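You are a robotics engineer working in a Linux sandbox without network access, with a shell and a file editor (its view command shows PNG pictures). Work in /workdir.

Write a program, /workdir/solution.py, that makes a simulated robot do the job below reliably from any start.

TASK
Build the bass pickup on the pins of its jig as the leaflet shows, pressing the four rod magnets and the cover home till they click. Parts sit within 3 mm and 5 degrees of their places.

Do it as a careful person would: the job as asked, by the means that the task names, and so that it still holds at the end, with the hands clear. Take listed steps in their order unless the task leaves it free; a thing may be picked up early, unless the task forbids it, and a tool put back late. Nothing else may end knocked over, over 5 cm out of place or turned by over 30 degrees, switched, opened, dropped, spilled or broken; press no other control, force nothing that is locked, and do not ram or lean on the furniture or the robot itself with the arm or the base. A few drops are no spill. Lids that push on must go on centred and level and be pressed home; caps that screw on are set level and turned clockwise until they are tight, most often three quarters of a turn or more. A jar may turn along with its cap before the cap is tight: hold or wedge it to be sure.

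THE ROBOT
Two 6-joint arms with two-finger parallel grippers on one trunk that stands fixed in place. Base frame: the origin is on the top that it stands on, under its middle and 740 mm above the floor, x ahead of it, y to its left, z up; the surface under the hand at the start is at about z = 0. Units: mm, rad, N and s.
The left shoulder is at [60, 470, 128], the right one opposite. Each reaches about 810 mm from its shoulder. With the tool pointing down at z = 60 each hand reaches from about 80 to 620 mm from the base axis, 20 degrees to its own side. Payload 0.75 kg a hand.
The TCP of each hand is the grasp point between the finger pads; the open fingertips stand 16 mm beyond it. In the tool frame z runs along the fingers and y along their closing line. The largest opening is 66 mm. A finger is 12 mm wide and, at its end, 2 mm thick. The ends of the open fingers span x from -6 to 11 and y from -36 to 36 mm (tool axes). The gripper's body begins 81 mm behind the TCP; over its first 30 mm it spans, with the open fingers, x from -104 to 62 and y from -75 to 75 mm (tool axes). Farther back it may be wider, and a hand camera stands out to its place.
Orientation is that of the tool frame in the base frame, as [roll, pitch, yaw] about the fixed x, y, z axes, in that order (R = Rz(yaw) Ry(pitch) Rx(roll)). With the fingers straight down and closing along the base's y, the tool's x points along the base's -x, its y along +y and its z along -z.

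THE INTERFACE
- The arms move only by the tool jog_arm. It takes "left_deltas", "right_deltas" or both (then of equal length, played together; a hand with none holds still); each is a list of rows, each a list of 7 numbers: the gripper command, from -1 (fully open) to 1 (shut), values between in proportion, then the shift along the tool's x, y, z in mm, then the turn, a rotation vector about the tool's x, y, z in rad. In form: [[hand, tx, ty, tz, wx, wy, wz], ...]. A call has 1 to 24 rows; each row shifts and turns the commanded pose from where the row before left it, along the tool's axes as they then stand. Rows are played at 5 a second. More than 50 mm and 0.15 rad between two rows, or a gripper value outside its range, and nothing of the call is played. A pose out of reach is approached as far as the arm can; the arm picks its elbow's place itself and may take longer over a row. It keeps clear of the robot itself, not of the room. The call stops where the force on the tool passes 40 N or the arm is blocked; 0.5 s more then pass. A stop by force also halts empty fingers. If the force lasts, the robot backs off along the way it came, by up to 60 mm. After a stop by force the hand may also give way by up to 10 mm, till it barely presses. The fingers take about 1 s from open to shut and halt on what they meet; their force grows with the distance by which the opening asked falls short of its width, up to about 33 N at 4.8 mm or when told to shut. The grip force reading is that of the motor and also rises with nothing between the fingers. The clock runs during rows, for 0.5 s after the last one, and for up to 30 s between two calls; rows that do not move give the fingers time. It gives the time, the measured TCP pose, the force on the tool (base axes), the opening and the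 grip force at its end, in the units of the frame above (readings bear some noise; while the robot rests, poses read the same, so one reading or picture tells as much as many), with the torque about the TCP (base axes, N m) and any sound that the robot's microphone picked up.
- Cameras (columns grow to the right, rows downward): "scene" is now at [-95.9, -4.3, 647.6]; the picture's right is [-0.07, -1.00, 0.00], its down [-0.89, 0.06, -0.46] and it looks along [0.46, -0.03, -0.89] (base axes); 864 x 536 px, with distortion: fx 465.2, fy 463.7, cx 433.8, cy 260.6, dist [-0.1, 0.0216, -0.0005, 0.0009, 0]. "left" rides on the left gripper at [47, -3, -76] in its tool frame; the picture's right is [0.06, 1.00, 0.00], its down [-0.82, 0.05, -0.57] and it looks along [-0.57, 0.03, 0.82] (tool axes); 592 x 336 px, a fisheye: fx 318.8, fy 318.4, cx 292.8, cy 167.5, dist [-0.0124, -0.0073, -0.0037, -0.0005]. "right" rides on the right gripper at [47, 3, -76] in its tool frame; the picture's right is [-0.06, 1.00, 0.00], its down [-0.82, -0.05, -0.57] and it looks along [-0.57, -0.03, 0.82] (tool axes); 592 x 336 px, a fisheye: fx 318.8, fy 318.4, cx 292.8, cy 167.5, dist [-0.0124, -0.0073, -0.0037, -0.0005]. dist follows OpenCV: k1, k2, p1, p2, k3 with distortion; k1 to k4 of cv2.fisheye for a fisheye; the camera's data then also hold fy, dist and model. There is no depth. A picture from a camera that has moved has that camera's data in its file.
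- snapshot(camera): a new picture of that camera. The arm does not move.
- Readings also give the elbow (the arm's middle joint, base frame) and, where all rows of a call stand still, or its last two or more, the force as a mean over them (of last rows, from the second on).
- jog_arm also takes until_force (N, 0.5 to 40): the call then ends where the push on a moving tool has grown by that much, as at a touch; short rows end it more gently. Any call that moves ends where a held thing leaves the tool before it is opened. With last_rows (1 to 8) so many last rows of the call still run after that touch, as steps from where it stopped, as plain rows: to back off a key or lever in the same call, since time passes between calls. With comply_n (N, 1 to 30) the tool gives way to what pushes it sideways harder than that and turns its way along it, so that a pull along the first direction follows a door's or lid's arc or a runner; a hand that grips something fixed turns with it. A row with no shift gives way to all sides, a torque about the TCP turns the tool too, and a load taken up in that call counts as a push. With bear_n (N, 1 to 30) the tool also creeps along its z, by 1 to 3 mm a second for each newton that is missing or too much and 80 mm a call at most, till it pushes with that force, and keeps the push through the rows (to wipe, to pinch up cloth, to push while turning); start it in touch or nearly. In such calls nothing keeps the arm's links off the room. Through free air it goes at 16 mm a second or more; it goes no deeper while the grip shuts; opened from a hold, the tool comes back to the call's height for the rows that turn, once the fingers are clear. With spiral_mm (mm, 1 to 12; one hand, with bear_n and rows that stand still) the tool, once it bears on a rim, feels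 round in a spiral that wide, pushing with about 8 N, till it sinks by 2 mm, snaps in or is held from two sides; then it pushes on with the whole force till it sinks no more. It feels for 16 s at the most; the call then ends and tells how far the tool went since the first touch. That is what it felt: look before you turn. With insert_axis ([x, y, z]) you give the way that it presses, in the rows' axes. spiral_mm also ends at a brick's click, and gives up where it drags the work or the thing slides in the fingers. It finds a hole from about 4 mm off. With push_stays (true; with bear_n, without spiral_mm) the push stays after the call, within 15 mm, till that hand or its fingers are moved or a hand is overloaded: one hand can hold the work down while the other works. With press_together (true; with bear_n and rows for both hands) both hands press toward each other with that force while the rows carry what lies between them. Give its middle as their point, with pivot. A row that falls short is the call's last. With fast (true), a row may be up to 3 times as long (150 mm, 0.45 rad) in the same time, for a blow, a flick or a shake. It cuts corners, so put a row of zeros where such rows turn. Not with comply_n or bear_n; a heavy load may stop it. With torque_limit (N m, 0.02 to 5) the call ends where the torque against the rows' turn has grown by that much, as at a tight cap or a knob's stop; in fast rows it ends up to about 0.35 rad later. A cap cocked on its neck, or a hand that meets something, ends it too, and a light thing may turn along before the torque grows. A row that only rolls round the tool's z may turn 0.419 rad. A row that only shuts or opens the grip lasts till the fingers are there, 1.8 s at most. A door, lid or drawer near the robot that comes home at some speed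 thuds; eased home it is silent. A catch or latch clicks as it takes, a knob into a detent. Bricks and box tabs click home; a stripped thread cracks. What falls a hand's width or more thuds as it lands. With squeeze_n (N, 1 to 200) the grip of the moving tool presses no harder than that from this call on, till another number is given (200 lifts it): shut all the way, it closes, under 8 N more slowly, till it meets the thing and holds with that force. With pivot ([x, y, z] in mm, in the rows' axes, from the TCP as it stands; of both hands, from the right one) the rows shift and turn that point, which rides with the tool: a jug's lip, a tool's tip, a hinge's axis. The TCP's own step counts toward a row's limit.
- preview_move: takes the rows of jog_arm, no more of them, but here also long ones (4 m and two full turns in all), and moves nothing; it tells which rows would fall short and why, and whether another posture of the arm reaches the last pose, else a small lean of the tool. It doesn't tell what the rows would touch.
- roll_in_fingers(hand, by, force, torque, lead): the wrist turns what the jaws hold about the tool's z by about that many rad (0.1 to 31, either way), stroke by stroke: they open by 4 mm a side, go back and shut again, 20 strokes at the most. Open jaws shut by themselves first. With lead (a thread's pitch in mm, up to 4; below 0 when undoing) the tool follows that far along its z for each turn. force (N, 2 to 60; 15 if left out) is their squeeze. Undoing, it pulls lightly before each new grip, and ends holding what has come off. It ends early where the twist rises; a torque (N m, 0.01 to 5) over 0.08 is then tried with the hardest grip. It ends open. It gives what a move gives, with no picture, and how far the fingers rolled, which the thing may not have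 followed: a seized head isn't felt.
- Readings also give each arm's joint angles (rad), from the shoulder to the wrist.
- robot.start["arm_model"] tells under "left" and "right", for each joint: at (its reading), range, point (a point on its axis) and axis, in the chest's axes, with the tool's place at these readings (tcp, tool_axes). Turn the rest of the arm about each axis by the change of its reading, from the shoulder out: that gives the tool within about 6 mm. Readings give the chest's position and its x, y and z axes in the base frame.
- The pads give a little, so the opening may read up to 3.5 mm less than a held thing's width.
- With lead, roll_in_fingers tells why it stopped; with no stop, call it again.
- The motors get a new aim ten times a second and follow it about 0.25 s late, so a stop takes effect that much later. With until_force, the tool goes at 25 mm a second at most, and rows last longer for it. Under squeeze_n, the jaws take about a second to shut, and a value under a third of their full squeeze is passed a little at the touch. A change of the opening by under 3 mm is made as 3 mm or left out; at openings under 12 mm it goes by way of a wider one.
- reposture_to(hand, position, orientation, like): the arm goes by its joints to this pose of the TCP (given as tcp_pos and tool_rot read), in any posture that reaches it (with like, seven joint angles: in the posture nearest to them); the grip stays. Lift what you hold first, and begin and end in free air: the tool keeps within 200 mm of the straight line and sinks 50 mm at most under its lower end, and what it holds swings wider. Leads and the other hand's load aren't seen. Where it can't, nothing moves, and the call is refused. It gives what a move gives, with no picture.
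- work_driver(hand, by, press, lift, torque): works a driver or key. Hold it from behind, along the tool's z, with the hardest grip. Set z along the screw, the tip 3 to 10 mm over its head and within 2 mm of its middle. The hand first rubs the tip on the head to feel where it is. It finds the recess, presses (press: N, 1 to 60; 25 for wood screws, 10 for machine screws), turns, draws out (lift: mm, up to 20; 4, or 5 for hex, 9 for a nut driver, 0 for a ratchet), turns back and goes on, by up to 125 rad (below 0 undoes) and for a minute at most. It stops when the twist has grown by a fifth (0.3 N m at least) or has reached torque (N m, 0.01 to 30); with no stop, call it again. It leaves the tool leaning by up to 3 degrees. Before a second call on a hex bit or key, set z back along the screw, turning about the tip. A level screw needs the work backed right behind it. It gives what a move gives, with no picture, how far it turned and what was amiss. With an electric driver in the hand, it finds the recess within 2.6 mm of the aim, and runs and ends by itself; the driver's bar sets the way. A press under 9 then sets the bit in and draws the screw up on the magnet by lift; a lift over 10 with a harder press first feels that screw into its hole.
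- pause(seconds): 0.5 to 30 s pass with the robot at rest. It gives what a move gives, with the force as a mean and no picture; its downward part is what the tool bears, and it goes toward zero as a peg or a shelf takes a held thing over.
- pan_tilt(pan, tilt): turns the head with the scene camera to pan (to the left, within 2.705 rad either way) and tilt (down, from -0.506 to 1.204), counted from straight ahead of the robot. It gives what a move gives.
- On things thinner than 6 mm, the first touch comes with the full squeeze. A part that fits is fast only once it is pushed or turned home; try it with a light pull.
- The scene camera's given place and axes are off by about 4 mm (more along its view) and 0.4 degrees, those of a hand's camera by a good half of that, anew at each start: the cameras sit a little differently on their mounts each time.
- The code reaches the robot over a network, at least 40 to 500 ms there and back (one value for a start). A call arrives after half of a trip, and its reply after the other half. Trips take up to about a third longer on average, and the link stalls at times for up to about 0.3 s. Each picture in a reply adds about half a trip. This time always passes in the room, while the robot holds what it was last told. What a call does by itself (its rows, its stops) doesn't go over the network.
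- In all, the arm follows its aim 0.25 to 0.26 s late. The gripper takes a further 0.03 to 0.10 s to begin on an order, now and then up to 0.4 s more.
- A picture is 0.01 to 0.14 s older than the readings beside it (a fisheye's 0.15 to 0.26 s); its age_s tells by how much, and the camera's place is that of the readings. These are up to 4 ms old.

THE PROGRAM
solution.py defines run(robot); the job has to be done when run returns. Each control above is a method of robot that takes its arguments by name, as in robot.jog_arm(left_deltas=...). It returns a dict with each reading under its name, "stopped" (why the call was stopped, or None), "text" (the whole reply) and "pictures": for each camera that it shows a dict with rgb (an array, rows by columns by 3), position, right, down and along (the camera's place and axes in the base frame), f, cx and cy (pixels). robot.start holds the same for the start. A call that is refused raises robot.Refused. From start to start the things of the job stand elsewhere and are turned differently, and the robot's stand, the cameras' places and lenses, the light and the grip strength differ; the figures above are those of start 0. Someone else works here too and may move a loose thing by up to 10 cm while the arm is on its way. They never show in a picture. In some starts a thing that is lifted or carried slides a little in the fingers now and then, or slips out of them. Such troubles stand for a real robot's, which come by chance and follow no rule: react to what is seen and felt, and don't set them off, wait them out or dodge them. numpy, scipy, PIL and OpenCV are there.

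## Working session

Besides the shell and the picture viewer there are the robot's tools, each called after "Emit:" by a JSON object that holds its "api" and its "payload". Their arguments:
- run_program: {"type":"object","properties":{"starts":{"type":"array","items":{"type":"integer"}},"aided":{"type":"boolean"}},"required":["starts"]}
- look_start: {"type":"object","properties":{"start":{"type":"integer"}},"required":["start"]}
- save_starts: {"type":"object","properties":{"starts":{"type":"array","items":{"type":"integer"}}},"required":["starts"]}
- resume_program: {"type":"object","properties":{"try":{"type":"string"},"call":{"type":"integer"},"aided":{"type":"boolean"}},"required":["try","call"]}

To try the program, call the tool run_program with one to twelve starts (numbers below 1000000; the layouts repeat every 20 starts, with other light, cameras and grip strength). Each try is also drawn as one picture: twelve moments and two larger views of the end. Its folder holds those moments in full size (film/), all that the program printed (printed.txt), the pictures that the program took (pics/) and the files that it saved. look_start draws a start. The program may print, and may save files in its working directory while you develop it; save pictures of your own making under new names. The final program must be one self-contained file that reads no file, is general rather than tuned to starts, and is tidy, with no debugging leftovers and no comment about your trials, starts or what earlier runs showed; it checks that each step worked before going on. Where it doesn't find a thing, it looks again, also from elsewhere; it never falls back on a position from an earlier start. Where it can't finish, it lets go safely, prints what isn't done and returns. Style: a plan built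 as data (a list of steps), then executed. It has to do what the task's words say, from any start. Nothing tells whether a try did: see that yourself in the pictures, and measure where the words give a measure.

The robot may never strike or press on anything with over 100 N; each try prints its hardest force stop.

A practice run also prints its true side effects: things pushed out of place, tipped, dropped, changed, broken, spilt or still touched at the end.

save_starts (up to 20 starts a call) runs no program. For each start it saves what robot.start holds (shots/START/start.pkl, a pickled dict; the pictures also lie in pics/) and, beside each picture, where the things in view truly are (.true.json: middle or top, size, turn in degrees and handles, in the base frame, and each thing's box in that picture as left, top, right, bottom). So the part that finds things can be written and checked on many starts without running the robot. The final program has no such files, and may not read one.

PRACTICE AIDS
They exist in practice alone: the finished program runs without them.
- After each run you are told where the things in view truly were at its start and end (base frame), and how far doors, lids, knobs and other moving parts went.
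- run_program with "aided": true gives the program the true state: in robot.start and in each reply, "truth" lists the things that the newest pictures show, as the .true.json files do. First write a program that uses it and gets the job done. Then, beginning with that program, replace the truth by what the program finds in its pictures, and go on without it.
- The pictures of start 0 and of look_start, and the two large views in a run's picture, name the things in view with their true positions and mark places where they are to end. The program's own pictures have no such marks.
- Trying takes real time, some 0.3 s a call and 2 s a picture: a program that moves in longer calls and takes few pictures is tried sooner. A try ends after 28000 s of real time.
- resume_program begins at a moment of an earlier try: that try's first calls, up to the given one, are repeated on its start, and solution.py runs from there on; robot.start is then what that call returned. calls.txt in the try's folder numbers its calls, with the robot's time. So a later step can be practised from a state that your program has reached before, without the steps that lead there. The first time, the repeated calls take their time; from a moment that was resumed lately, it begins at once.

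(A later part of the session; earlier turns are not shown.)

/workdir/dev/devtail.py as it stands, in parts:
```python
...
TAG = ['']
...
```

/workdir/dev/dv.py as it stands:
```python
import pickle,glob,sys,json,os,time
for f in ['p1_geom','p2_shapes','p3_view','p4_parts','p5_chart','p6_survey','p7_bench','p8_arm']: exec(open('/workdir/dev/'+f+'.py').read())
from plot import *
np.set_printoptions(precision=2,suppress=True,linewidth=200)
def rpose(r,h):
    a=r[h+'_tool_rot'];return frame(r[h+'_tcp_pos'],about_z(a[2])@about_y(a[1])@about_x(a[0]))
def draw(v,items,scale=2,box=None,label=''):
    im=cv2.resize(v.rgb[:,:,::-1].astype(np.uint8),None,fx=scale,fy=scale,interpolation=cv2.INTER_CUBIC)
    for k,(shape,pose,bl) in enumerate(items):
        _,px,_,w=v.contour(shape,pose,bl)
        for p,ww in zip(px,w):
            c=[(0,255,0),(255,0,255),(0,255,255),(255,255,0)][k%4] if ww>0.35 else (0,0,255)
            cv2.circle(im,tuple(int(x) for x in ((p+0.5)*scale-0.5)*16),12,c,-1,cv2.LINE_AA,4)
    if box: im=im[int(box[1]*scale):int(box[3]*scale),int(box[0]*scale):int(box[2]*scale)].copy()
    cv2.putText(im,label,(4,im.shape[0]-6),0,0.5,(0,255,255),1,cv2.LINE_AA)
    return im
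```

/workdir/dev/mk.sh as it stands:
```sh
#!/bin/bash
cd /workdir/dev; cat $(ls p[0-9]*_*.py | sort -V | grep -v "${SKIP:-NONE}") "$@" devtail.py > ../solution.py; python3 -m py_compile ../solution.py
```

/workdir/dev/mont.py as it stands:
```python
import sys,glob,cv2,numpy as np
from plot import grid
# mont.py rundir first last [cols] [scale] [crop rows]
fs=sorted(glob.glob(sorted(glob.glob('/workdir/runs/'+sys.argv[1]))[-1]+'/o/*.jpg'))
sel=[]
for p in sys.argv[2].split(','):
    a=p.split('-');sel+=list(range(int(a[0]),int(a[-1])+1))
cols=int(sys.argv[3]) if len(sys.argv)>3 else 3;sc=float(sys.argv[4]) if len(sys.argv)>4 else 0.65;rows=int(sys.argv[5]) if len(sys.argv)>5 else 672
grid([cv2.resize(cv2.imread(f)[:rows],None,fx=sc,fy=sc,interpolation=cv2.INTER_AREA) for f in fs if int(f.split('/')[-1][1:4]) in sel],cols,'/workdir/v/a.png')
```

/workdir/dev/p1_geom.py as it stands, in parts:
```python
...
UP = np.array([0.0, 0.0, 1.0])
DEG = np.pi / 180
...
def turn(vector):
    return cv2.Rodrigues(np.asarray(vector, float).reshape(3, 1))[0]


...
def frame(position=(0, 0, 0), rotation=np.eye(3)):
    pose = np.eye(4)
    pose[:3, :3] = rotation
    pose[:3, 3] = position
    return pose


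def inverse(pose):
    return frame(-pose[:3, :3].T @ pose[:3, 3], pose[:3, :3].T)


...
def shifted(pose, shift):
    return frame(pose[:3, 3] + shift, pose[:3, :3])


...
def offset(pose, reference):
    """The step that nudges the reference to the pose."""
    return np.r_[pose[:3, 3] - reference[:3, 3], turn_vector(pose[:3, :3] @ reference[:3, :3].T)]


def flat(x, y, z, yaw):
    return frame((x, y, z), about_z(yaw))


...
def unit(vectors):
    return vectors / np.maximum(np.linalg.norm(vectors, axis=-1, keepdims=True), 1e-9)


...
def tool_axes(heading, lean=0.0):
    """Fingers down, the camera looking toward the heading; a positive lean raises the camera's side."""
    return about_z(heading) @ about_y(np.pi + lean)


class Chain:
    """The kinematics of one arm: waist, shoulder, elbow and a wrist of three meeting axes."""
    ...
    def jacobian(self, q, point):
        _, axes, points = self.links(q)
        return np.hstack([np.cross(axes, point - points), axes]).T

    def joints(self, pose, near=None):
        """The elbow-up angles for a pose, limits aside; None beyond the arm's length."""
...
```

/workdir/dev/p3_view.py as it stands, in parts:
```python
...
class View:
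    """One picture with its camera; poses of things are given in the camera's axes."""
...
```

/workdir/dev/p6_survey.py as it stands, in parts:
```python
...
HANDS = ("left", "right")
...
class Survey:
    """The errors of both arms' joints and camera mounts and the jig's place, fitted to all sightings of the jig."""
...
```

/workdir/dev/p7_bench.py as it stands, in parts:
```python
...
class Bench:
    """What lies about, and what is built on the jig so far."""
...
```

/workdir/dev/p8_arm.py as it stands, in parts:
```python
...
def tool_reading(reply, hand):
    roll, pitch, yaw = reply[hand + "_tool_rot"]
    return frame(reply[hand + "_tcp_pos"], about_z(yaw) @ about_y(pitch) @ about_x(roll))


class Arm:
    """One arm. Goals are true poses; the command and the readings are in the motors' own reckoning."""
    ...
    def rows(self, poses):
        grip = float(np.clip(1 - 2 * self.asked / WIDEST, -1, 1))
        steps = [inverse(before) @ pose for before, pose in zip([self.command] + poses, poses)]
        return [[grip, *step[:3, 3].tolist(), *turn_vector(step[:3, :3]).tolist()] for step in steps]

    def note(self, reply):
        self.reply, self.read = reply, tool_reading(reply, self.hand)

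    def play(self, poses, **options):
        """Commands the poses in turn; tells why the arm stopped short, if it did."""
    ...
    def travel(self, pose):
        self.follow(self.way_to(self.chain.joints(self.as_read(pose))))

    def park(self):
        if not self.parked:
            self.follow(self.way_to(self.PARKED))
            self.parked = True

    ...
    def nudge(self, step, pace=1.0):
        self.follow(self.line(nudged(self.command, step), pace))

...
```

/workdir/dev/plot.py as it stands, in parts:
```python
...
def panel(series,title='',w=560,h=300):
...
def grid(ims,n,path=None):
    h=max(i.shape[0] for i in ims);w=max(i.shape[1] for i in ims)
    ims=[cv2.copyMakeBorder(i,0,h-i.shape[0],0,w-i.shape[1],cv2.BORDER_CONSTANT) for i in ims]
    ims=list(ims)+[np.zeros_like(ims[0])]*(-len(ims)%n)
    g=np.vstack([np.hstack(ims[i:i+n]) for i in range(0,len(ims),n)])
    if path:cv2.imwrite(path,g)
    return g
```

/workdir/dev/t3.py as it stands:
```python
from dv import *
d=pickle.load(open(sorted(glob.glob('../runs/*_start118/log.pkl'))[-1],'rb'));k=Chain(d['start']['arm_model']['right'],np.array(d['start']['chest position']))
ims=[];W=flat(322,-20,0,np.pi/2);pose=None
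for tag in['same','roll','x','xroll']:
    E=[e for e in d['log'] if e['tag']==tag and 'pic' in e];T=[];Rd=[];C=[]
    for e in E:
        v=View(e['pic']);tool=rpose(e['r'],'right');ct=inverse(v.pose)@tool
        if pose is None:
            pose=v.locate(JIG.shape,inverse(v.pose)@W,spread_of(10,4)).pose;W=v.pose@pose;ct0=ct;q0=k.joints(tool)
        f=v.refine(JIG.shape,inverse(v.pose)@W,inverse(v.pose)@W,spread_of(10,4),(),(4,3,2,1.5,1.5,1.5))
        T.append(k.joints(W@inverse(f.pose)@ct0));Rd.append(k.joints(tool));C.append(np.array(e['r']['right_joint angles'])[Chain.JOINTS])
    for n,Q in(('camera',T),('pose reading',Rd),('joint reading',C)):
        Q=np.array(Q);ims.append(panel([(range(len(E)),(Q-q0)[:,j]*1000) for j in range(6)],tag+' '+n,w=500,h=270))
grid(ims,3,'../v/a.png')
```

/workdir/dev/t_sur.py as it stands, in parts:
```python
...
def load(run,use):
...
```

Emit:
{"api": "run_program", "payload": {"starts": [118], "aided": true}}

```text
start 118: the program ran to its end; ended at 122 s after 103 calls; force stops 0; side effects: none; picture: runs/015_start118/film.png
truly, at the start (base frame, mm): long bobbin plate middle [231.0, 178.0, 17.0], turned -77.0 degrees; copper coil middle [392.0, -301.0, 6.0], turned 19.0 degrees; short bobbin plate middle [309.0, 195.0, 17.0], turned -77.0 degrees; rod magnet middle [167.0, -288.0, 5.0], turned 17.0 degrees; rod magnet middle [379.0, -204.0, 5.0], turned 147.0 degrees; rod magnet middle [442.0, -249.0, 5.0], turned -87.0 degrees; rod magnet middle [210.0, -76.0, 5.0], turned 118.0 degrees; oval pickup cover middle [254.0, -360.0, 8.0], turned -4.0 degrees; ribbed parts board middle [270.0, 186.0, 8.0], turned -77.0 degrees; magnet rack middle [250.0, -240.0, 7.0], turned -90.0 degrees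; leaflet middle [592.0, -9.0, 133.0], turned -89.0 degrees
truly, at the end (base frame, mm): long bobbin plate middle [320.0, -20.0, 31.0], turned 90.0 degrees; copper coil middle [392.0, -301.0, 6.0], turned 19.0 degrees; short bobbin plate middle [309.0, 195.0, 17.0], turned -77.0 degrees; rod magnet middle [167.0, -288.0, 5.0], turned 17.0 degrees; rod magnet middle [379.0, -204.0, 5.0], turned 147.0 degrees; rod magnet middle [442.0, -249.0, 5.0], turned -87.0 degrees; rod magnet middle [210.0, -76.0, 5.0], turned 118.0 degrees; oval pickup cover middle [254.0, -360.0, 8.0], turned -4.0 degrees; ribbed parts board middle [270.0, 186.0, 8.0], turned -77.0 degrees; magnet rack middle [250.0, -240.0, 7.0], turned -90.0 degrees; leaflet middle [592.0, -9.0, 133.0], turned -89.0 degrees
3.6 -1.2]
1 [ 2.49  0.62 10.96  2.02 -0.71  0.49] [  5.6 -11.1   0.2]
2 [ 1.09 -0.19 10.37  1.91 -0.7   0.61] [ 5.6 -8.6  0.9]
3 [ 0.89 -0.38  8.97  1.91 -0.7   0.73] [  8.9 -12.8   0.4]
  look True jig 0.92/45 rel [ 0.49 -0.84  8.61 -0.49 -0.51  0.67] kin [-0.03 -1.13  8.67 -0.52 -0.49  0.67] slid [-0.03  0.13  1.42]
4 [-0.02  0.18  6.91  0.49 -0.64  0.62] [  8.2 -12.7   0.8]
5 [-0.02  0.28  6.1   0.49 -0.76  0.57] [  7.7 -13.9   0.1]
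6 [-0.11  0.18  5.32  0.37 -0.7   0.57] [  7.1 -11.3   0.5]
7 [-0.11  0.18  5.02  0.37 -0.7   0.57] [  7.4 -11.8   1.1]
  look True jig 0.94/49 rel [ 0.76  0.09  4.82 -0.7  -0.5   0.54] kin [ 0.33 -0.17  4.85 -0.72 -0.49  0.59] slid [-0.08  0.17 -0.12]
8 [-0.1   0.14  2.89  0.42 -0.84  0.55] [  7.2 -15.5   0.9]
9 [-0.09  0.15  2.5   0.31 -0.84  0.55] [  8.2 -14.7   0.8]
10 [ 0.01  0.05  1.9   0.31 -0.95  0.55] [  8.3 -14.6   1.5]
11 [ 0.01  0.25  1.01  0.19 -0.95  0.56] [  7.5 -13.6   2.2]
  look True jig 0.91/56 rel [ 0.62  0.12  0.84 -0.96 -0.51  0.53] kin [ 0.12 -0.25  0.85 -1.03 -0.46  0.55] slid [ 0.16  0.17 -0.27]
12 [ 0.02  0.04  0.68  0.45 -1.04  0.55] [  7.2 -12.9   0.6]
13 [ 0.02  0.04  0.38  0.45 -1.09  0.55] [  7.  -12.2   2.5]
14 [ 0.02  0.04  0.39  0.39 -1.09  0.55] [ 4.5 -5.7  0.1]
15 [ 0.02  0.04  0.39  0.39 -1.09  0.55] [ 4.2 -6.7  1.7]
  look True jig 0.92/56 rel [ 0.58  0.18  0.45 -1.23 -0.5   0.52] kin [ 0.12 -0.27  0.45 -1.29 -0.5   0.54] slid [-0.01 -0.07 -0.11]
True [ 0.42 -0.05  0.24  0.15 -0.69  0.35]
time: 120.4
left_tcp_pos: [320.9, -11.5, 85.4]
left_tool_rot: [-3.14, 0.037, -1.585]
left_ft_force: [-0.5, -0.1, -5.7]
left_wrist_torque: [-0.15, -0.19, 0.04]
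left_opening: 44.2
left_grip_force: 0.1
left_joint angles: [1.082, 0.785, 0.0, 0.831, -0.019, 1.557, 2.637]
left_elbow: [179.0, 246.0, 298.0]
right_tcp_pos: [283.5, -472.4, 282.7]
right_tool_rot: [3.122, 0.19, 3.136]
right_ft_force: [1.3, -0.5, -0.5]
right_wrist_torque: [0.02, -0.01, -0.03]
right_opening: 66.0
right_grip_force: 0.0
right_joint angles: [-0.031, -0.553, 0.0, 1.908, 0.024, 1.599, -0.026]
right_elbow: [-46.9, -466.9, 414.9]
left joints allow a turn about the tool's z of: [5.585, -0.349]
chest position: [-0.2, -0.1, 128.1]
chest axes: [[1.0, 0.0, 0.0], [0.0, 1.0, 0.0], [0.0, 0.0, 1.0]]
head pan, tilt: [0.002, 1.051]
every row is in reach
time: 121.8
left_tcp_pos: [320.8, -11.8, 83.0]
left_tool_rot: [-3.142, 0.04, -1.585]
left_ft_force: [0.8, -1.5, 3.7]
left_wrist_torque: [0.04, 0.07, 0.03]
left_opening: 44.2
left_grip_force: 0.1
left_
```

```bash
cd /workdir/dev; head -24 ../runs/015_start118/printed.txt; ls ../runs/015_start118/o; python3 mont.py '015*' 5-14 4 0.5 560
```

```text
left cal 300 0 70 match 0.94
left cal 150 42 70 match 0.94
left cal 210 -35 70 match 0.75
left cal 30 -15 70 match 0.91
[-0.3  -0.06  0.06  1.17 -1.23  0.04 -0.93 -1.67  1.03  0.06 -0.02  0.  ] [323.25 -21.86   0.03]
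long plate left heading 283 lean 0 along 0 dir 0 cost 0.32
 sight True [234.56 176.54  16.01]
 sight True 4 True [234.7 176.7  15.9]
 at grasp True 8 [-0.46 -0.02  1.47 -0.27  0.1   0.47] [-3.2  6.2 -0.2]
 opening 30.9 17.3
 load True [ 4.36  0.15 10.15] [ 0.79  0.15 -0.7  -0.14  0.11  0.14] 30.9
  look True jig 0.97/43 rel [ 2.27 -1.53 43.24 -0.49  0.15 -0.08] kin [ 1.5  -1.92 43.28 -0.56  0.2  -0.01] slid [-0.12 -0.17  0.28]
True 3
  look True jig 0.93/40 rel [ 0.06  0.44 17.89 -0.17 -0.18 -0.04] kin [-0.09  0.22 18.07 -0.29 -0.11 -0.06] slid [ 0.03 -0.16  0.09]
False 20
  look True jig 0.94/42 rel [ 1.18 -0.93 10.07 -0.41 -2.13  0.11] kin [ 0.78 -0.88  9.98 -0.54 -2.14  0.14] slid [ 0.01  0.14 -2.2 ]
0 [ 2.29  0.81 10.85  2.13 -0.61  0.2 ] [ 2.1 -3.6 -1.2]
1 [ 2.49  0.62 10.96  2.02 -0.71  0.49] [  5.6 -11.1   0.2]
2 [ 1.09 -0.19 10.37  1.91 -0.7   0.61] [ 5.6 -8.6  0.9]
3 [ 0.89 -0.38  8.97  1.91 -0.7   0.73] [  8.9 -12.8   0.4]
  look True jig 0.92/45 rel [ 0.49 -0.84  8.61 -0.49 -0.51  0.67] kin [-0.03 -1.13  8.67 -0.52 -0.49  0.67] slid [-0.03  0.13  1.42]
4 [-0.02  0.18  6.91  0.49 -0.64  0.62] [  8.2 -12.7   0.8]
5 [-0.02  0.28  6.1   0.49 -0.76  0.57] [  7.7 -13.9   0.1]
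6 [-0.11  0.18  5.32  0.37 -0.7   0.57] [  7.1 -11.3   0.5]
o001_cal.jpg
o002_cal.jpg
o003_cal.jpg
o004_cal.jpg
o005_pick.jpg
o006_pick.jpg
o007_held.jpg
o008_seat.jpg
o009_seat.jpg
o010_seat.jpg
o011_seat.jpg
o012_seat.jpg
o013_seat.jpg
o014_seat.jpg
o015_check.jpg
```

View /workdir/v/a.png

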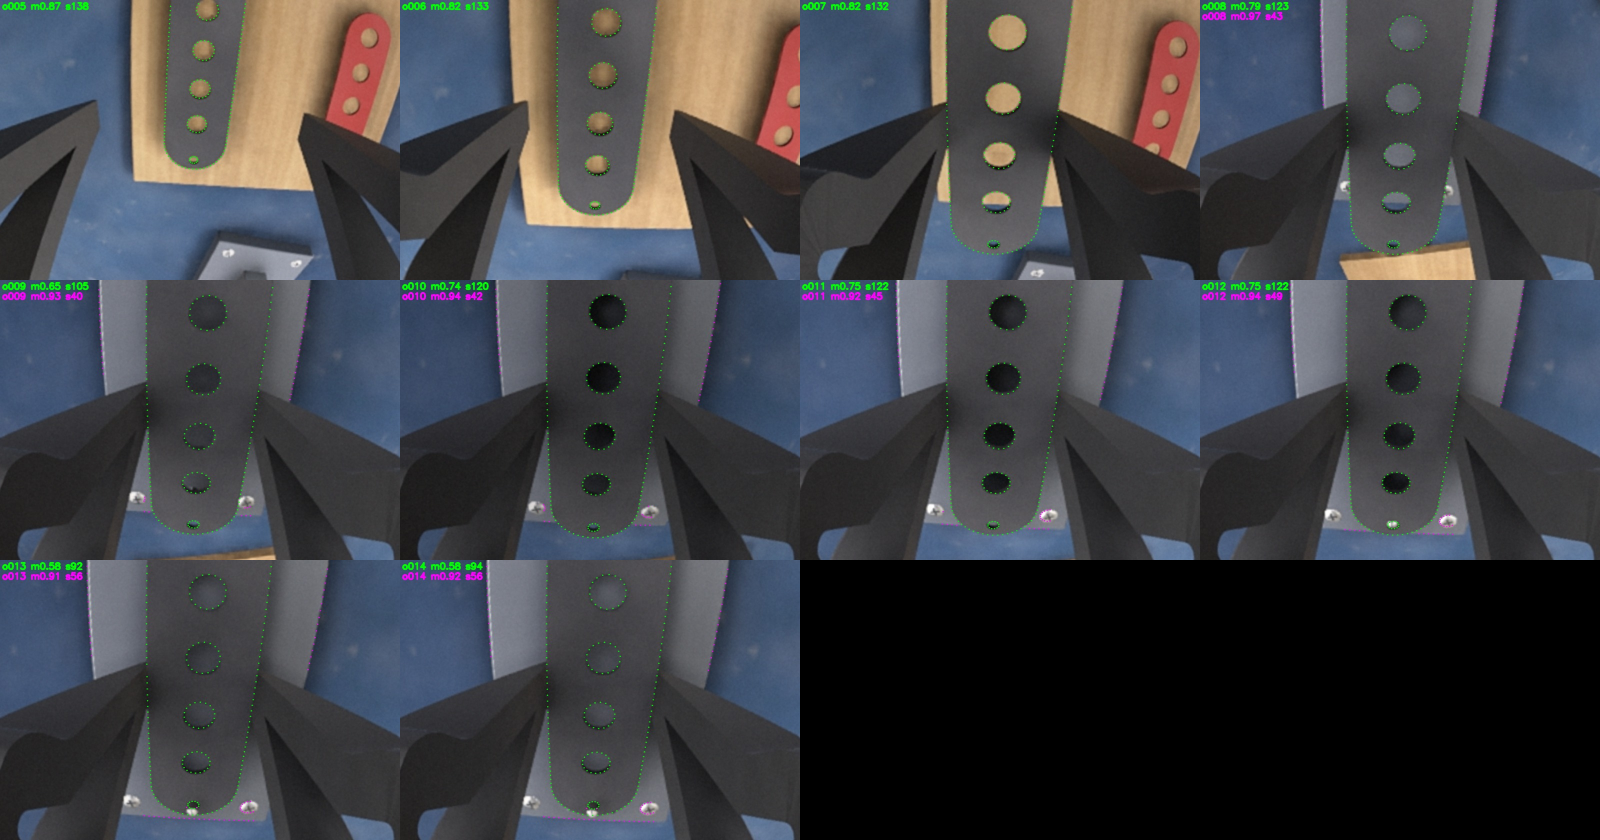

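```bash
cd /workdir/dev; cat > trk.py <<'E'
# trk.py run hand first last : command vs. read per call
exec(open('dv.py').read())
D=pickle.load(open(sorted(glob.glob('/workdir/runs/'+sys.argv[1]))[-1]+'/log.pkl','rb'));L=D['log'];st=D['start'];h=sys.argv[2]
a,b=int(sys.argv[3]),int(sys.argv[4])
ch=Chain(st['arm_model'][h],np.array(st['chest position']))
cmd=rpose(st,h);ref=None
def dg(s): return s*[1,1,1,1/DEG,1/DEG,1/DEG]
f=lambda v,p=1:' '.join('%6.*f'%(p,x) for x in v)
for e in L:
    r=e['r']
    if e['name']=='jog_arm' and h+'_deltas' in e['kw']:
        for w in e['kw'][h+'_deltas']: cmd=cmd@frame(w[1:4],turn(w[4:7]))
    if e['name']=='reposture_to' and e['kw']['hand']==h or r.get('stopped') and h+'_tcp_pos' in r: cmd=rpose(r,h)
    if a<=e['n']<=b and h+'_tcp_pos' in r:
        rd=rpose(r,h)
        if ref is None: ref=rd
        print(e['n'],e['tag'][:5],'rd',f(dg(offset(rd,ref))),'| c-r',f(dg(offset(cmd,rd))),'| F',f(r.get(h+'_mean force',r[h+'_ft_force']),0),'o%.1f'%r[h+'_opening'],{k:v for k,v in e['kw'].items() if 'deltas' not in k} or '',r.get('stopped') or '',r.get('sound',''))
E
python3 trk.py '015*' left 24 100 | cut -c1-170
```

```text
25 cal rd    0.0    0.0    0.0    0.0    0.0    0.0 | c-r   -0.8   -1.5   18.8   -2.1   -0.5    0.2 | F      2     -3     -3 o66.0   
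26 cal rd   -6.5   -4.5    4.4   -2.0   -6.5   13.2 | c-r   -0.4   -1.4   21.0   -2.3   -0.5    0.1 | F      1     -2     -4 o66.0   
27 cal rd   -6.5   -4.7    4.9   -2.1   -6.6   13.2 | c-r   -0.4   -1.2   20.5   -2.3   -0.5    0.1 | F      1     -2     -3 o66.0   
30 cal rd  -13.8  499.5  203.5   -8.1    0.0  -15.9 | c-r    0.7    0.7    1.4    0.4   -0.4   -0.2 | F      6     -1      5 o66.0   
32 pick rd  -63.9  208.3    5.6    0.9   16.0  -92.7 | c-r    0.2   -0.3   -7.3    0.5    0.5   -0.4 | F      0     -0      3 o66.0   
34 pick rd  -63.3  206.5  -19.1    1.2   16.5  -94.3 | c-r    0.5    1.0   -6.9    0.6    0.9   -0.1 | F      1     -0      4 o45.9   
35 pick rd  -62.3  206.2  -26.7    1.2   16.6  -94.4 | c-r   -0.1    2.6   -7.5    0.6    0.8    0.0 | F      0     -2      4 o45.9   
36 pick rd  -63.3  208.2  -30.2    1.2   16.6  -94.4 | c-r    0.2    2.2   -7.3    0.6    0.8    0.0 | F      0     -2      4 o45.9   
38 pick rd  -62.8  207.6  -44.3    1.2   16.6  -94.4 | c-r    0.0    2.5   -7.3    0.6    0.8    0.0 | F      0     -2      4 o45.9   
39 pick rd  -62.7  207.2  -49.7    1.2   16.6  -94.6 | c-r   -0.3    3.2   -6.8    0.6    0.8    0.1 | F      1     -2      4 o45.9   
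40 pick rd  -63.1  208.7  -51.5    1.2   16.6  -94.4 | c-r   -0.3    2.9   -6.5    0.6    0.8    0.0 | F      1     -1      4 o45.9   
41 pick rd  -63.2  209.0  -51.7    1.1   16.6  -94.5 | c-r   -0.1    1.8   -6.6    0.6    0.8    0.1 | F      0     -1      3 o45.9   
42 pick rd  -63.6  209.4  -54.3    1.3   17.0  -94.5 | c-r    0.7   -0.5   -4.2    0.2    0.6    0.1 | F     -2      4      1 o45.9   
43 pick rd  -62.5  208.1  -53.6    1.3   16.9  -94.5 | c-r    0.2   -0.8   -3.5    0.3    0.7    0.1 | F     -3      6      1 o45.9   
44 pick rd  -62.6  208.1  -53.5    1.3   17.0  -94.5 | c-r   -0.2   -1.0   -2.8    0.2    0.6    0.1 | F     -2      5      0 o45.9   
45 pick rd  -62.5  207.9  -53.3    1.3   17.0  -94.5 | c-r   -0.9   -1.1   -2.4    0.2    0.6    0.1 | F     -3      6     -0 o45.9   
47 pick rd  -63.5  207.5  -53.0    1.2   17.2  -94.5 | c-r    0.1   -0.7   -2.7    0.2    0.4    0.1 | F     -3      5     -0 o30.9 {'squeeze_n': 20}  
48 pick rd  -64.5  210.0  -39.1    1.7   19.1  -94.3 | c-r    1.1   -3.2    8.4   -1.4   -0.4    0.1 | F     -0     -0     -6 o30.9   
49 pick rd  -64.8  210.4   -2.9    1.7   19.1  -94.2 | c-r    1.4   -3.6    7.2   -1.4   -0.4   -0.0 | F      0      1     -6 o30.9   
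52 seat rd   26.8   18.4    3.3  -14.6   -0.3   72.6 | c-r   -1.9   -1.3   -3.1   -0.1    0.2    0.0 | F     -7     14     -3 o30.9   
54 seat rd   25.1   15.6  -12.8  -14.2   -0.2   72.6 | c-r   -2.0   -0.0   -3.5   -0.2    0.5   -0.0 | F     -6     11     -1 o30.9   
55 seat rd   25.3   15.4  -17.0  -14.3   -0.2   72.6 | c-r   -2.4    1.5   -5.2   -0.1    0.6   -0.0 | F      2     -3      4 o30.9   
56 seat rd   24.5   16.8  -22.0  -14.1   -0.3   72.5 | c-r   -2.0    1.5   -3.4   -0.3    0.5    0.1 | F      3     -4      3 o30.9   
58 seat rd   24.1   17.0  -27.3  -14.1   -0.3   72.5 | c-r   -1.4    1.5   -3.4   -0.3    0.5    0.1 | F      2     -3      3 o30.9   
59 seat rd   24.1   16.9  -27.7  -14.2   -0.2   72.5 | c-r   -0.3    1.4   -4.8   -0.2    0.5    0.1 | F     -2      4      2 o30.9   
60 seat rd   25.4   17.0  -28.1  -14.3   -0.3   72.6 | c-r   -0.1    1.3   -6.0   -0.1    0.6   -0.0 | F      0     -0      2 o30.9   
61 seat rd   25.4   16.8  -29.2  -14.4   -0.1   72.6 | c-r   -0.7    1.4   -6.4    0.1    1.0   -0.1 | F      1     -3      3 o30.9   
62 seat rd   24.0   16.9  -32.1  -13.9    0.3   72.6 | c-r   -0.5    1.5   -4.4    0.1    0.8   -0.1 | F     -4      7      1 o30.9   
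63 seat rd   24.2   17.0  -32.3  -13.9    0.3   72.6 | c-r    0.1    1.4   -3.8    0.1    0.7   -0.1 | F     -5      9      0 o30.9   
64 seat rd   24.2   17.2  -32.1  -13.7    0.4   72.5 | c-r    1.0    1.0   -3.4   -0.0    0.6    0.0 | F     -6     13     -0 o30.9   
65 seat rd   25.4   16.7  -32.2  -13.7    0.3   72.5 | c-r    1.1    0.8   -2.9   -0.1    0.2    0.1 | F      0     -2      4 o30.9   
66 seat rd   25.3   16.0  -32.6  -13.9    0.2   72.6 | c-r    0.5    1.7   -2.0   -0.2   -0.1    0.2 | F      2     -5      5 o30.9   
67 seat rd   25.0   16.9  -36.2  -13.9    0.0   72.7 | c-r   -0.2    2.3    2.5   -0.3    0.1   -0.0 | F      4     -8      1 o30.9   
68 seat rd   24.8   16.9  -36.2  -13.9    0.0   72.7 | c-r   -0.2    2.3    7.0   -0.3    0.1   -0.0 | F     -0     -1     -3 o30.9   
69 seat rd   24.1   16.9  -35.4  -13.7    0.1   72.8 | c-r    0.4    2.3   10.7   -0.4   -0.0   -0.1 | F      0      0     -8 o30.9   
70 seat rd   24.1   17.0  -35.1  -13.7    0.1   72.8 | c-r    1.0    2.2   14.1   -0.6   -0.3   -0.3 | F      9    -18     -5 o30.9   
71 seat rd   24.2   16.9  -33.8  -13.6   -0.2   72.6 | c-r    2.0    2.2   16.2   -1.1   -0.3   -0.4 | F      0     -3     -7 o30.9   
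72 seat rd   24.7   16.9  -31.5  -13.6   -0.1   72.1 | c-r    2.8    2.2   16.0   -1.5   -0.4    0.1 | F     -1     -1     -6 o30.9   
73 seat rd   24.7   17.0  -31.6  -13.9    0.0   72.1 | c-r    2.8    2.1   16.1   -1.7   -0.4    0.5 | F      8    -18     -1 o30.9   
74 seat rd   24.3   17.0  -31.7  -14.1    0.1   72.4 | c-r    3.3    1.9   16.2   -1.6   -0.4    0.6 | F      8    -19     -2 o30.9   
75 seat rd   24.3   17.0  -31.5  -14.1    0.1   72.5 | c-r    4.3    1.7   16.0   -1.6   -0.4    0.5 | F      6    -16     -2 o30.9   
76 seat rd   24.4   17.0  -31.1  -14.1   -0.0   72.5 | c-r    5.3    1.4   15.6   -1.6   -0.3    0.5 | F     -3      1     -5 o30.9   
77 seat rd   25.5   17.7  -30.0  -14.2   -0.0   72.6 | c-r    5.0    0.5   14.5   -1.6   -0.3    0.4 | F     -3      3     -4 o30.9   
79 seat rd   27.0   18.1  -29.3  -14.2   -0.1   72.7 | c-r    2.6   -0.3   12.6   -1.6   -0.2    0.3 | F      2     -4     -1 o30.9   
80 seat rd   27.2   17.9  -29.2  -14.4   -0.1   72.9 | c-r    0.0   -1.0   11.3   -1.5   -0.1    0.1 | F      6    -11      0 o30.9   
81 seat rd   25.8   17.1  -29.8  -14.5   -0.1   73.1 | c-r   -1.2   -0.8   10.7   -1.4   -0.1   -0.1 | F      6     -9      1 o30.9   
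82 seat rd   25.6   16.9  -31.2  -14.5   -0.1   73.2 | c-r   -2.2   -0.4   10.9   -1.4   -0.1   -0.2 | F      9    -13      0 o30.9   
84 seat rd   24.6   17.2  -33.0  -14.5   -0.2   73.1 | c-r   -2.2   -0.6   11.5   -1.4   -0.0   -0.1 | F      8    -13      1 o30.9   
85 seat rd   24.6   17.3  -33.8  -14.6   -0.3   73.0 | c-r   -2.2   -0.7   11.1   -1.4    0.1   -0.0 | F      8    -14      0 o30.9   
86 seat rd   24.5   17.2  -34.6  -14.7   -0.1   73.0 | c-r   -2.1   -0.6   10.7   -1.3    0.0   -0.0 | F      7    -11      0 o30.9   
87 seat rd   24.5   17.2  -34.9  -14.7   -0.1   73.0 | c-r   -2.1   -0.6    9.8   -1.3    0.0   -0.0 | F      7    -12      1 o30.9   
89 seat rd   24.4   17.1  -36.9  -14.8   -0.2   73.0 | c-r   -2.0   -0.5   10.6   -1.2    0.2    0.0 | F      7    -16      1 o30.9   
90 seat rd   24.4   17.1  -37.3  -14.9   -0.1   73.0 | c-r   -2.0   -0.5    9.8   -1.1    0.2    0.0 | F      8    -15      1 o30.9   
91 seat rd   24.5   17.0  -37.9  -15.0   -0.2   73.0 | c-r   -2.1   -0.4    9.2   -1.1    0.3    0.0 | F      8    -15      2 o30.9   
92 seat rd   24.5   17.2  -38.8  -15.1   -0.1   73.0 | c-r   -2.1   -0.6    8.9   -1.0    0.3    0.0 | F      8    -14      2 o30.9   
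94 seat rd   24.5   17.2  -39.0  -15.1   -0.1   73.0 | c-r   -2.1   -0.6    7.9   -1.0    0.3    0.0 | F      7    -13      1 o30.9   
95 seat rd   24.5   17.2  -39.3  -15.1   -0.2   73.0 | c-r   -2.1   -0.6    7.0   -1.0    0.3    0.0 | F      7    -12      2 o30.9   
96 seat rd   24.5   17.2  -39.3  -15.2   -0.2   73.0 | c-r   -2.1   -0.6    5.8   -0.9    0.3    0.0 | F      4     -6      0 o30.9   
97 seat rd   24.5   17.2  -39.3  -15.2   -0.2   73.0 | c-r   -2.1   -0.6    4.6   -0.9    0.3    0.0 | F      4     -7      2 o30.9   
99 seat rd   24.3   17.0  -39.3  -15.2   -0.0   73.0 | c-r   -1.9   -0.4    4.6   -0.8    0.3    0.0 | F      0     -1      0 o44.2   
100 seat rd   23.3   18.8    5.7  -13.3   -0.3   73.2 | c-r   -0.9   -2.2   19.6   -2.4   -0.6   -0.2 | F     -0     -0     -6 o44.2   
```

```bash
cd /workdir/dev; cat > trq.py <<'E'
# trq.py run hand first last : joint command vs. read and torque per call
exec(open('dv.py').read())
D=pickle.load(open(sorted(glob.glob('/workdir/runs/'+sys.argv[1]))[-1]+'/log.pkl','rb'));L=D['log'];st=D['start'];h=sys.argv[2]
a,b=int(sys.argv[3]),int(sys.argv[4])
ch=Chain(st['arm_model'][h],np.array(st['chest position']))
cmd=rpose(st,h);ref=None
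f=lambda v,p=1:' '.join('%5.*f'%(p,x) for x in v)
for e in L:
    r=e['r']
    if e['name']=='jog_arm' and h+'_deltas' in e['kw']:
        for w in e['kw'][h+'_deltas']: cmd=cmd@frame(w[1:4],turn(w[4:7]))
    if e['name']=='reposture_to' and e['kw']['hand']==h or r.get('stopped') and h+'_tcp_pos' in r: cmd=rpose(r,h)
    if a<=e['n']<=b and h+'_tcp_pos' in r:
        rd=rpose(r,h);q=ch.joints(rd);qc=ch.joints(cmd)
        if ref is None: ref=q
        J=ch.jacobian(q,rd[:3,3]);tau=J.T@np.r_[np.array(r.get(h+'_mean force',r[h+'_ft_force']))/1000,r[h+'_wrist_torque']]
        print(e['n'],'%.1f'%r['time'],'q',f((q-ref)[[0,1,2,4]]*1000,0),'| c',f((qc-ref)[[0,1,2,4]]*1000,0),'| c-q',f((qc-q)[[0,1,2,4]]*1000,0),'| t',f(tau[[0,1,2,4]]))
E
python3 trq.py '015*' left 52 99 | cut -c1-170
```

```text
52 73.7 q     0     0     0     0 | c     2     3     5    -7 | c-q     2     3     5    -7 | t  -0.3   2.1   4.1   2.9
54 75.0 q     4    23    12   -28 | c     4    21    26   -39 | c-q    -0    -2    14   -11 | t  -0.2   1.3   3.0   2.3
55 76.1 q     4    25    22   -41 | c     3    19    51   -61 | c-q    -1    -6    29   -20 | t  -0.2  -2.0  -1.6  -0.4
56 77.2 q     5    23    43   -57 | c     3    14    71   -76 | c-q    -2    -9    29   -20 | t  -0.4  -1.8  -1.9  -0.9
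58 78.5 q     5    25    57   -73 | c     2    18    81   -91 | c-q    -3    -7    24   -18 | t  -0.1  -1.6  -1.4  -0.4
59 79.5 q     5    24    59   -75 | c     1    22    79   -93 | c-q    -4    -2    21   -18 | t   0.1  -0.7   0.6   1.1
60 80.6 q     3    25    60   -79 | c    -2    27    76   -94 | c-q    -5     2    16   -15 | t  -0.2  -0.9  -0.4   0.2
61 81.6 q     3    25    62   -84 | c    -3    31    73   -91 | c-q    -5     6    10    -8 | t   0.2  -1.6  -1.4  -0.5
62 82.7 q     2    30    63   -83 | c    -2    34    71   -86 | c-q    -4     4     8    -4 | t   0.1   0.0   1.5   1.4
63 83.7 q     1    31    62   -82 | c    -3    35    67   -84 | c-q    -5     4     5    -2 | t  -0.1   0.3   2.0   1.7
64 84.8 q     1    33    58   -77 | c    -5    38    61   -80 | c-q    -6     5     2    -3 | t  -0.2   1.1   3.3   2.5
65 85.8 q    -0    38    48   -72 | c    -4    39    57   -82 | c-q    -4     0     9   -10 | t   0.4  -2.0  -1.4  -0.1
66 86.9 q     1    38    49   -76 | c    -1    31    70   -92 | c-q    -2    -7    20   -16 | t   0.5  -2.9  -2.4  -0.7
67 87.9 q     2    37    63   -89 | c    -1    22    84   -97 | c-q    -3   -16    21    -8 | t   0.1  -1.4  -2.6  -1.8
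68 89.0 q     2    37    64   -89 | c    -1    18    76   -85 | c-q    -3   -19    12     4 | t   0.5   1.4   0.5  -0.4
69 90.0 q     3    37    61   -83 | c    -1    14    68   -73 | c-q    -3   -23     7    10 | t  -0.1   4.0   2.0  -0.3
70 91.1 q     3    37    61   -83 | c    -1     8    67   -72 | c-q    -4   -29     6    11 | t   0.4   1.0  -3.4  -3.8
71 92.1 q     4    38    54   -75 | c    -2     3    64   -70 | c-q    -7   -35    10     6 | t   0.4   3.4   1.1  -0.9
72 93.2 q     3    38    47   -67 | c    -6    -2    67   -75 | c-q    -9   -40    20    -7 | t   0.6   2.9   1.3  -0.4
73 94.2 q     3    31    59   -79 | c    -6   -10    81   -89 | c-q    -9   -41    22    -9 | t   1.1  -0.8  -4.3  -3.7
74 95.2 q     3    28    65   -85 | c    -7   -11    82   -91 | c-q   -10   -39    17    -6 | t   1.1  -0.6  -4.5  -4.0
75 96.3 q     3    28    65   -84 | c    -8    -7    76   -88 | c-q   -11   -35    11    -4 | t   1.1  -0.3  -3.4  -3.1
76 97.3 q     3    27    65   -85 | c   -10    -4    69   -85 | c-q   -13   -31     4    -0 | t   1.2   2.8   1.9   0.3
77 98.4 q     1    26    64   -82 | c   -11    -1    64   -83 | c-q   -12   -26    -0    -0 | t   0.8   2.0   1.8   0.6
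79 99.8 q    -2    26    60   -80 | c    -9    -0    67   -86 | c-q    -8   -27     7    -7 | t  -0.1   0.5  -0.5  -0.7
80 100.8 q    -1    25    62   -83 | c    -4    -2    74   -92 | c-q    -3   -27    11    -8 | t   0.2  -0.8  -2.9  -2.2
81 101.8 q     1    24    66   -88 | c     0    -4    82   -98 | c-q    -1   -28    16   -10 | t  -0.4  -1.1  -2.6  -1.8
82 102.9 q     2    26    68   -91 | c     2    -7    91  -104 | c-q     0   -32    23   -13 | t  -0.9  -1.3  -3.8  -2.9
84 104.2 q     4    23    80  -101 | c     4    -9    99  -110 | c-q     0   -31    19    -9 | t  -0.6  -1.4  -3.7  -2.8
85 105.3 q     4    22    84  -105 | c     4    -8   101  -113 | c-q    -1   -30    17    -8 | t  -0.0  -1.1  -3.8  -3.0
86 106.3 q     4    22    87  -109 | c     4    -7   104  -116 | c-q    -0   -28    16    -7 | t  -0.4  -1.1  -3.3  -2.4
87 107.4 q     4    22    88  -110 | c     4    -6   106  -120 | c-q    -0   -28    18    -9 | t  -0.4  -1.5  -3.6  -2.5
89 108.7 q     4    22    95  -119 | c     4    -5   108  -123 | c-q    -1   -27    14    -4 | t   0.6  -1.7  -4.4  -3.2
90 109.8 q     4    21    98  -123 | c     4    -4   111  -126 | c-q    -0   -25    13    -3 | t  -0.1  -1.7  -4.3  -3.1
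91 110.8 q     5    21   100  -126 | c     4    -3   113  -129 | c-q    -1   -24    13    -4 | t  -0.2  -2.1  -4.5  -3.1
92 111.9 q     4    19   106  -132 | c     4    -2   115  -133 | c-q    -0   -21     9    -1 | t   0.0  -2.3  -4.4  -2.9
94 113.2 q     4    19   106  -132 | c     4    -1   118  -136 | c-q    -0   -21    11    -3 | t  -0.0  -1.4  -3.7  -2.7
95 114.3 q     4    19   108  -134 | c     4    -0   120  -139 | c-q    -1   -19    12    -5 | t  -0.1  -2.4  -4.1  -2.6
96 115.4 q     4    18   109  -136 | c     4     1   122  -142 | c-q    -1   -18    13    -6 | t  -0.6  -0.5  -1.6  -1.2
97 116.4 q     4    18   109  -136 | c     4     2   124  -145 | c-q    -1   -17    15   -10 | t  -0.2  -1.3  -2.2  -1.3
99 119.2 q     4    18   111  -138 | c     4     2   124  -145 | c-q    -0   -16    14    -8 | t   0.1  -0.2  -0.3  -0.2
```

```bash
cd /workdir/dev; cat >> e_common.py <<'E'

def bare(robot):
    st = robot.start
    chains = {h: Chain(st['arm_model'][h], np.array(st['chest position'])) for h in HANDS}
    mounts = {h: inverse(tool_reading(st, h)) @ View(st['pictures'][h]).pose for h in HANDS}
    survey = Survey(chains, mounts); survey.first_jig = flat(300, 0, 0, np.pi / 2)
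    bench = Bench(survey)
    arms = {h: Arm(robot, h, bench) for h in HANDS}
    for a in arms.values(): a.park()
    return arms
E
cat > e_ctl.py <<'E'
def run(robot):
    arm = bare(robot)['right']
    for lean in (0, 50):
        T = frame([320, -25, 130], tool_axes(90 * DEG, lean * DEG))
        arm.travel(T)
        TAG[0] = 'wait%d' % lean
        for dz in (-30, 30):
            arm.nudge(np.r_[0, 0, dz, 0, 0, 0])
            for s in (0.5, 0.5, 1, 1, 2, 2, 4, 4, 8): arm.note(robot.pause(seconds=s))
        TAG[0] = 'z%d' % lean
        for dz in [-2] * 18 + [2] * 18: arm.play([shifted(arm.command, [0, 0, dz])])
        TAG[0] = 'r%d' % lean
        out = unit(np.r_[(T[:3, 3] - arm.chain.hand * T[:3, 2] - arm.chain.shoulder)[:2], 0])
        for d in [0.5] * 14 + [-0.5] * 14 + [0.5] * 8: arm.play([shifted(arm.command, d * out)])
        TAG[0] = 't%d' % lean
        for d in [0.5] * 10 + [-0.5] * 14: arm.play([shifted(arm.command, d * np.cross(UP, out))])
E
./mk.sh e_common.py e_ctl.py; cat plot.py | head -30
```

```text
import cv2,numpy as np
COL=[(200,0,0),(0,0,220),(0,150,0),(0,150,200),(180,0,180),(120,120,0),(0,0,0)]
def panel(series,title='',w=560,h=300):
    im=np.full((h,w,3),255,np.uint8)
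    xs=np.concatenate([np.asarray(s[0],float) for s in series]);ys=np.concatenate([np.asarray(s[1],float) for s in series])
    x0,x1,y0,y1=xs.min(),xs.max()+1e-9,ys.min(),ys.max()+1e-9
    f=lambda x,y:(int(40+(x-x0)/(x1-x0)*(w-50)),int(h-20-(y-y0)/(y1-y0)*(h-40)))
    def ticks(a,b):
        s=10**np.floor(np.log10((b-a)/3));s*=[1,2,5][int(np.searchsorted([8,16],(b-a)/s))]
        return np.arange(np.ceil(a/s)*s,b,s)
    for t in ticks(y0,y1):
        cv2.line(im,f(x0,t),f(x1,t),(220,220,220));cv2.putText(im,'%g'%round(t,4),(2,f(x0,t)[1]+4),0,0.35,(0,0,0))
    for t in ticks(x0,x1):
        cv2.line(im,f(t,y0),f(t,y1),(220,220,220));cv2.putText(im,'%g'%round(t,4),(f(t,y0)[0]-8,h-5),0,0.35,(0,0,0))
    for k,s in enumerate(series):
        p=[f(x,y) for x,y in zip(s[0],s[1])]
        if len(s)<3:
            for a,b in zip(p,p[1:]):cv2.line(im,a,b,COL[k%7],1,cv2.LINE_AA)
        for a in p:cv2.circle(im,a,2,COL[k%7],-1)
    cv2.putText(im,title,(45,14),0,0.45,(0,0,0))
    return im
def grid(ims,n,path=None):
    h=max(i.shape[0] for i in ims);w=max(i.shape[1] for i in ims)
    ims=[cv2.copyMakeBorder(i,0,h-i.shape[0],0,w-i.shape[1],cv2.BORDER_CONSTANT) for i in ims]
    ims=list(ims)+[np.zeros_like(ims[0])]*(-len(ims)%n)
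    g=np.vstack([np.hstack(ims[i:i+n]) for i in range(0,len(ims),n)])
    if path:cv2.imwrite(path,g)
    return g
```

Emit:
{"api": "run_program", "payload": {"starts": [118], "aided": true}}

```text
start 118: the program crashed; ended at 153 s after 122 calls; force stops 0; side effects: none; picture: runs/016_start118/film.png
truly, at the start (base frame, mm): long bobbin plate middle [231.0, 178.0, 17.0], turned -77.0 degrees; copper coil middle [392.0, -301.0, 6.0], turned 19.0 degrees; short bobbin plate middle [309.0, 195.0, 17.0], turned -77.0 degrees; rod magnet middle [167.0, -288.0, 5.0], turned 17.0 degrees; rod magnet middle [379.0, -204.0, 5.0], turned 147.0 degrees; rod magnet middle [442.0, -249.0, 5.0], turned -87.0 degrees; rod magnet middle [210.0, -76.0, 5.0], turned 118.0 degrees; oval pickup cover middle [254.0, -360.0, 8.0], turned -4.0 degrees; ribbed parts board middle [270.0, 186.0, 8.0], turned -77.0 degrees; magnet rack middle [250.0, -240.0, 7.0], turned -90.0 degrees; leaflet middle [592.0, -9.0, 133.0], turned -89.0 degrees
truly, at the end (base frame, mm): long bobbin plate middle [231.0, 178.0, 17.0], turned -77.0 degrees; copper coil middle [392.0, -301.0, 6.0], turned 19.0 degrees; short bobbin plate middle [309.0, 195.0, 17.0], turned -77.0 degrees; rod magnet middle [167.0, -288.0, 5.0], turned 17.0 degrees; rod magnet middle [379.0, -204.0, 5.0], turned 147.0 degrees; rod magnet middle [442.0, -249.0, 5.0], turned -87.0 degrees; rod magnet middle [210.0, -76.0, 5.0], turned 118.0 degrees; oval pickup cover middle [254.0, -360.0, 8.0], turned -4.0 degrees; magnet rack middle [250.0, -240.0, 7.0], turned -90.0 degrees; leaflet middle [592.0, -9.0, 133.0], turned -89.0 degrees; ribbed parts board middle [270.0, 186.0, 8.0],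 turned -77.0 degrees
Traceback (most recent call last):
  File "solution.py", line 1155, in run
    try: _run(robot)
         ~~~~^^^^^^^
  File "solution.py", line 1106, in run
    arm.travel(T)
    ~~~~~~~~~~^^^
  File "solution.py", line 860, in travel
    self.follow(self.way_to(self.chain.joints(self.as_read(pose))))
                                              ~~~~~~~~~~~~^^^^^^
  File "solution.py", line 766, in as_read
    raise Trouble(f"the {self.hand} hand cannot reach its goal")
<run_path>.Trouble: the right hand cannot reach its goal
```

```bash
cd /workdir/dev; cat > t7.py <<'E'
exec(open('dv.py').read())
D=pickle.load(open(sorted(glob.glob('/workdir/runs/'+sys.argv[1]))[-1]+'/log.pkl','rb'));L=D['log'];st=D['start'];h='right'
ch=Chain(st['arm_model'][h],np.array(st['chest position']))
cmd=rpose(st,h);rows={}
for e in L:
    r=e['r']
    if e['name']=='jog_arm' and h+'_deltas' in e['kw']:
        for w in e['kw'][h+'_deltas']: cmd=cmd@frame(w[1:4],turn(w[4:7]))
    if h+'_tcp_pos' in r and e['tag']:
        rd=rpose(r,h);rows.setdefault(e['tag'],[]).append(np.r_[r['time'],ch.joints(cmd)*1000,ch.joints(rd)*1000,cmd[:3,3],rd[:3,3]])
ims=[]
for t,R in rows.items():
    R=np.array(R);x=R[:,0]-R[0,0]
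    for js in([0,3],[1,2],[4]):
        ims.append(panel([s for j in js for s in((x,R[:,1+j]-R[0,7+j]),(x,R[:,7+j]-R[0,7+j]))],t+' joints %s cmd/read'%js,w=420,h=230))
    ims.append(panel([(x,R[:,16+j]-R[:,13+j]) for j in range(3)],t+' read-cmd xyz',w=420,h=230))
grid(ims,4,'../v/a.png')
E
python3 t7.py '016*'
```

```text
(no output)
```

View /workdir/v/a.png

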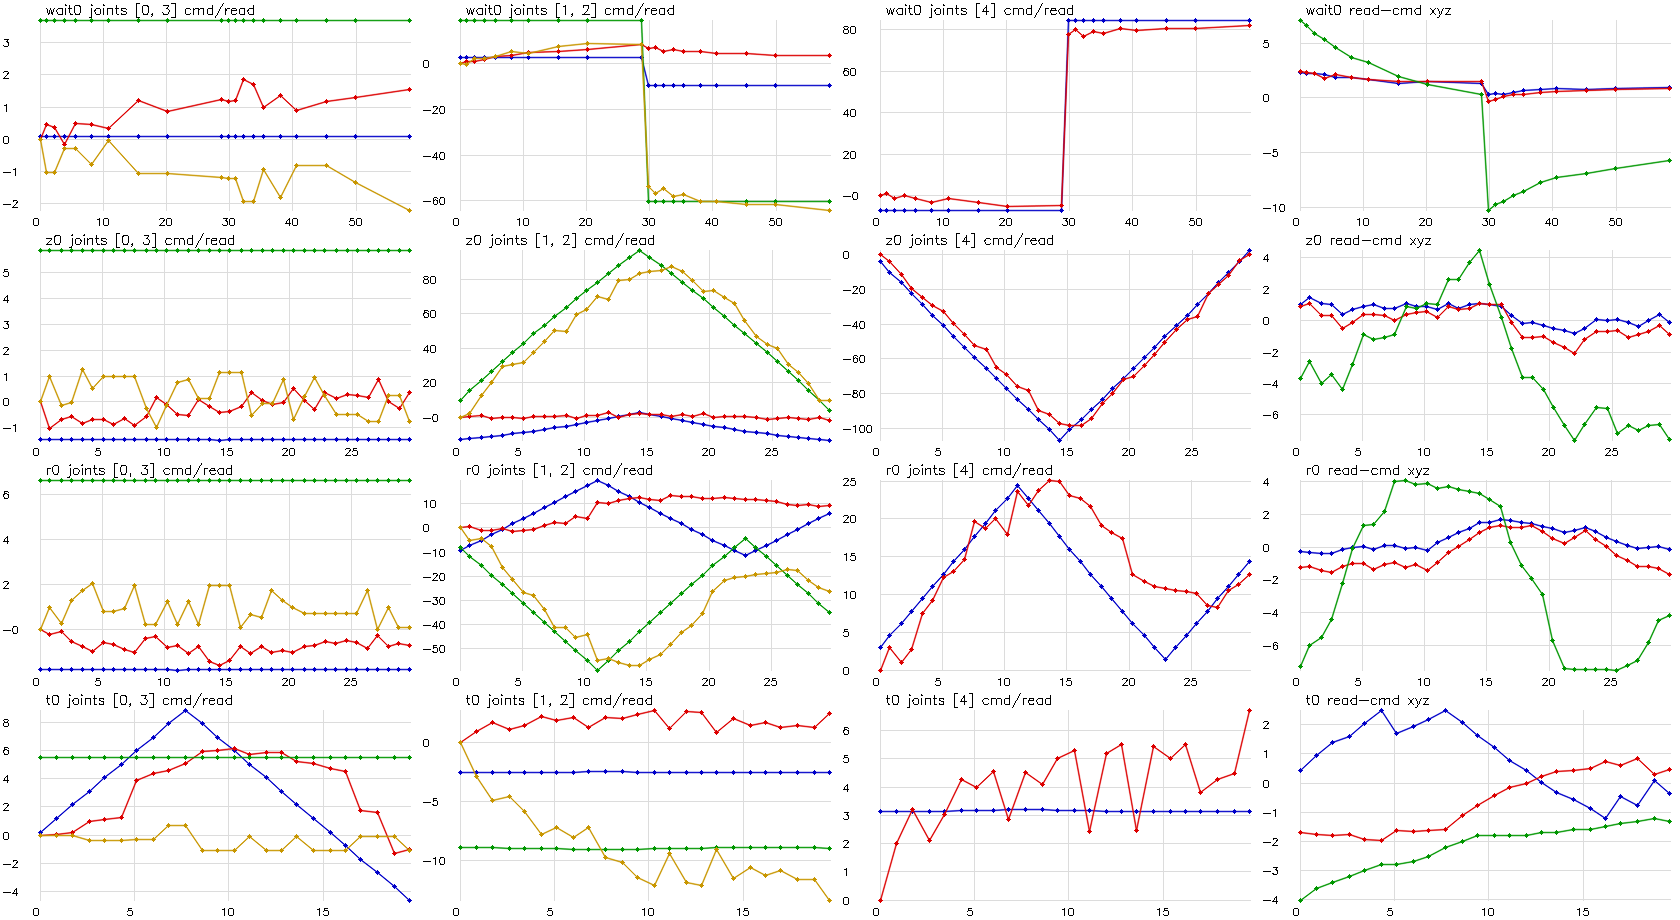

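```bash
cd /workdir/dev; sed -i "s#'../runs/\*_start118/log.pkl'#'../runs/013_start118/log.pkl'#; s/w=500,h=270/w=450,h=210/" t3.py; python3 t3.py
```

```text
(no output)
```

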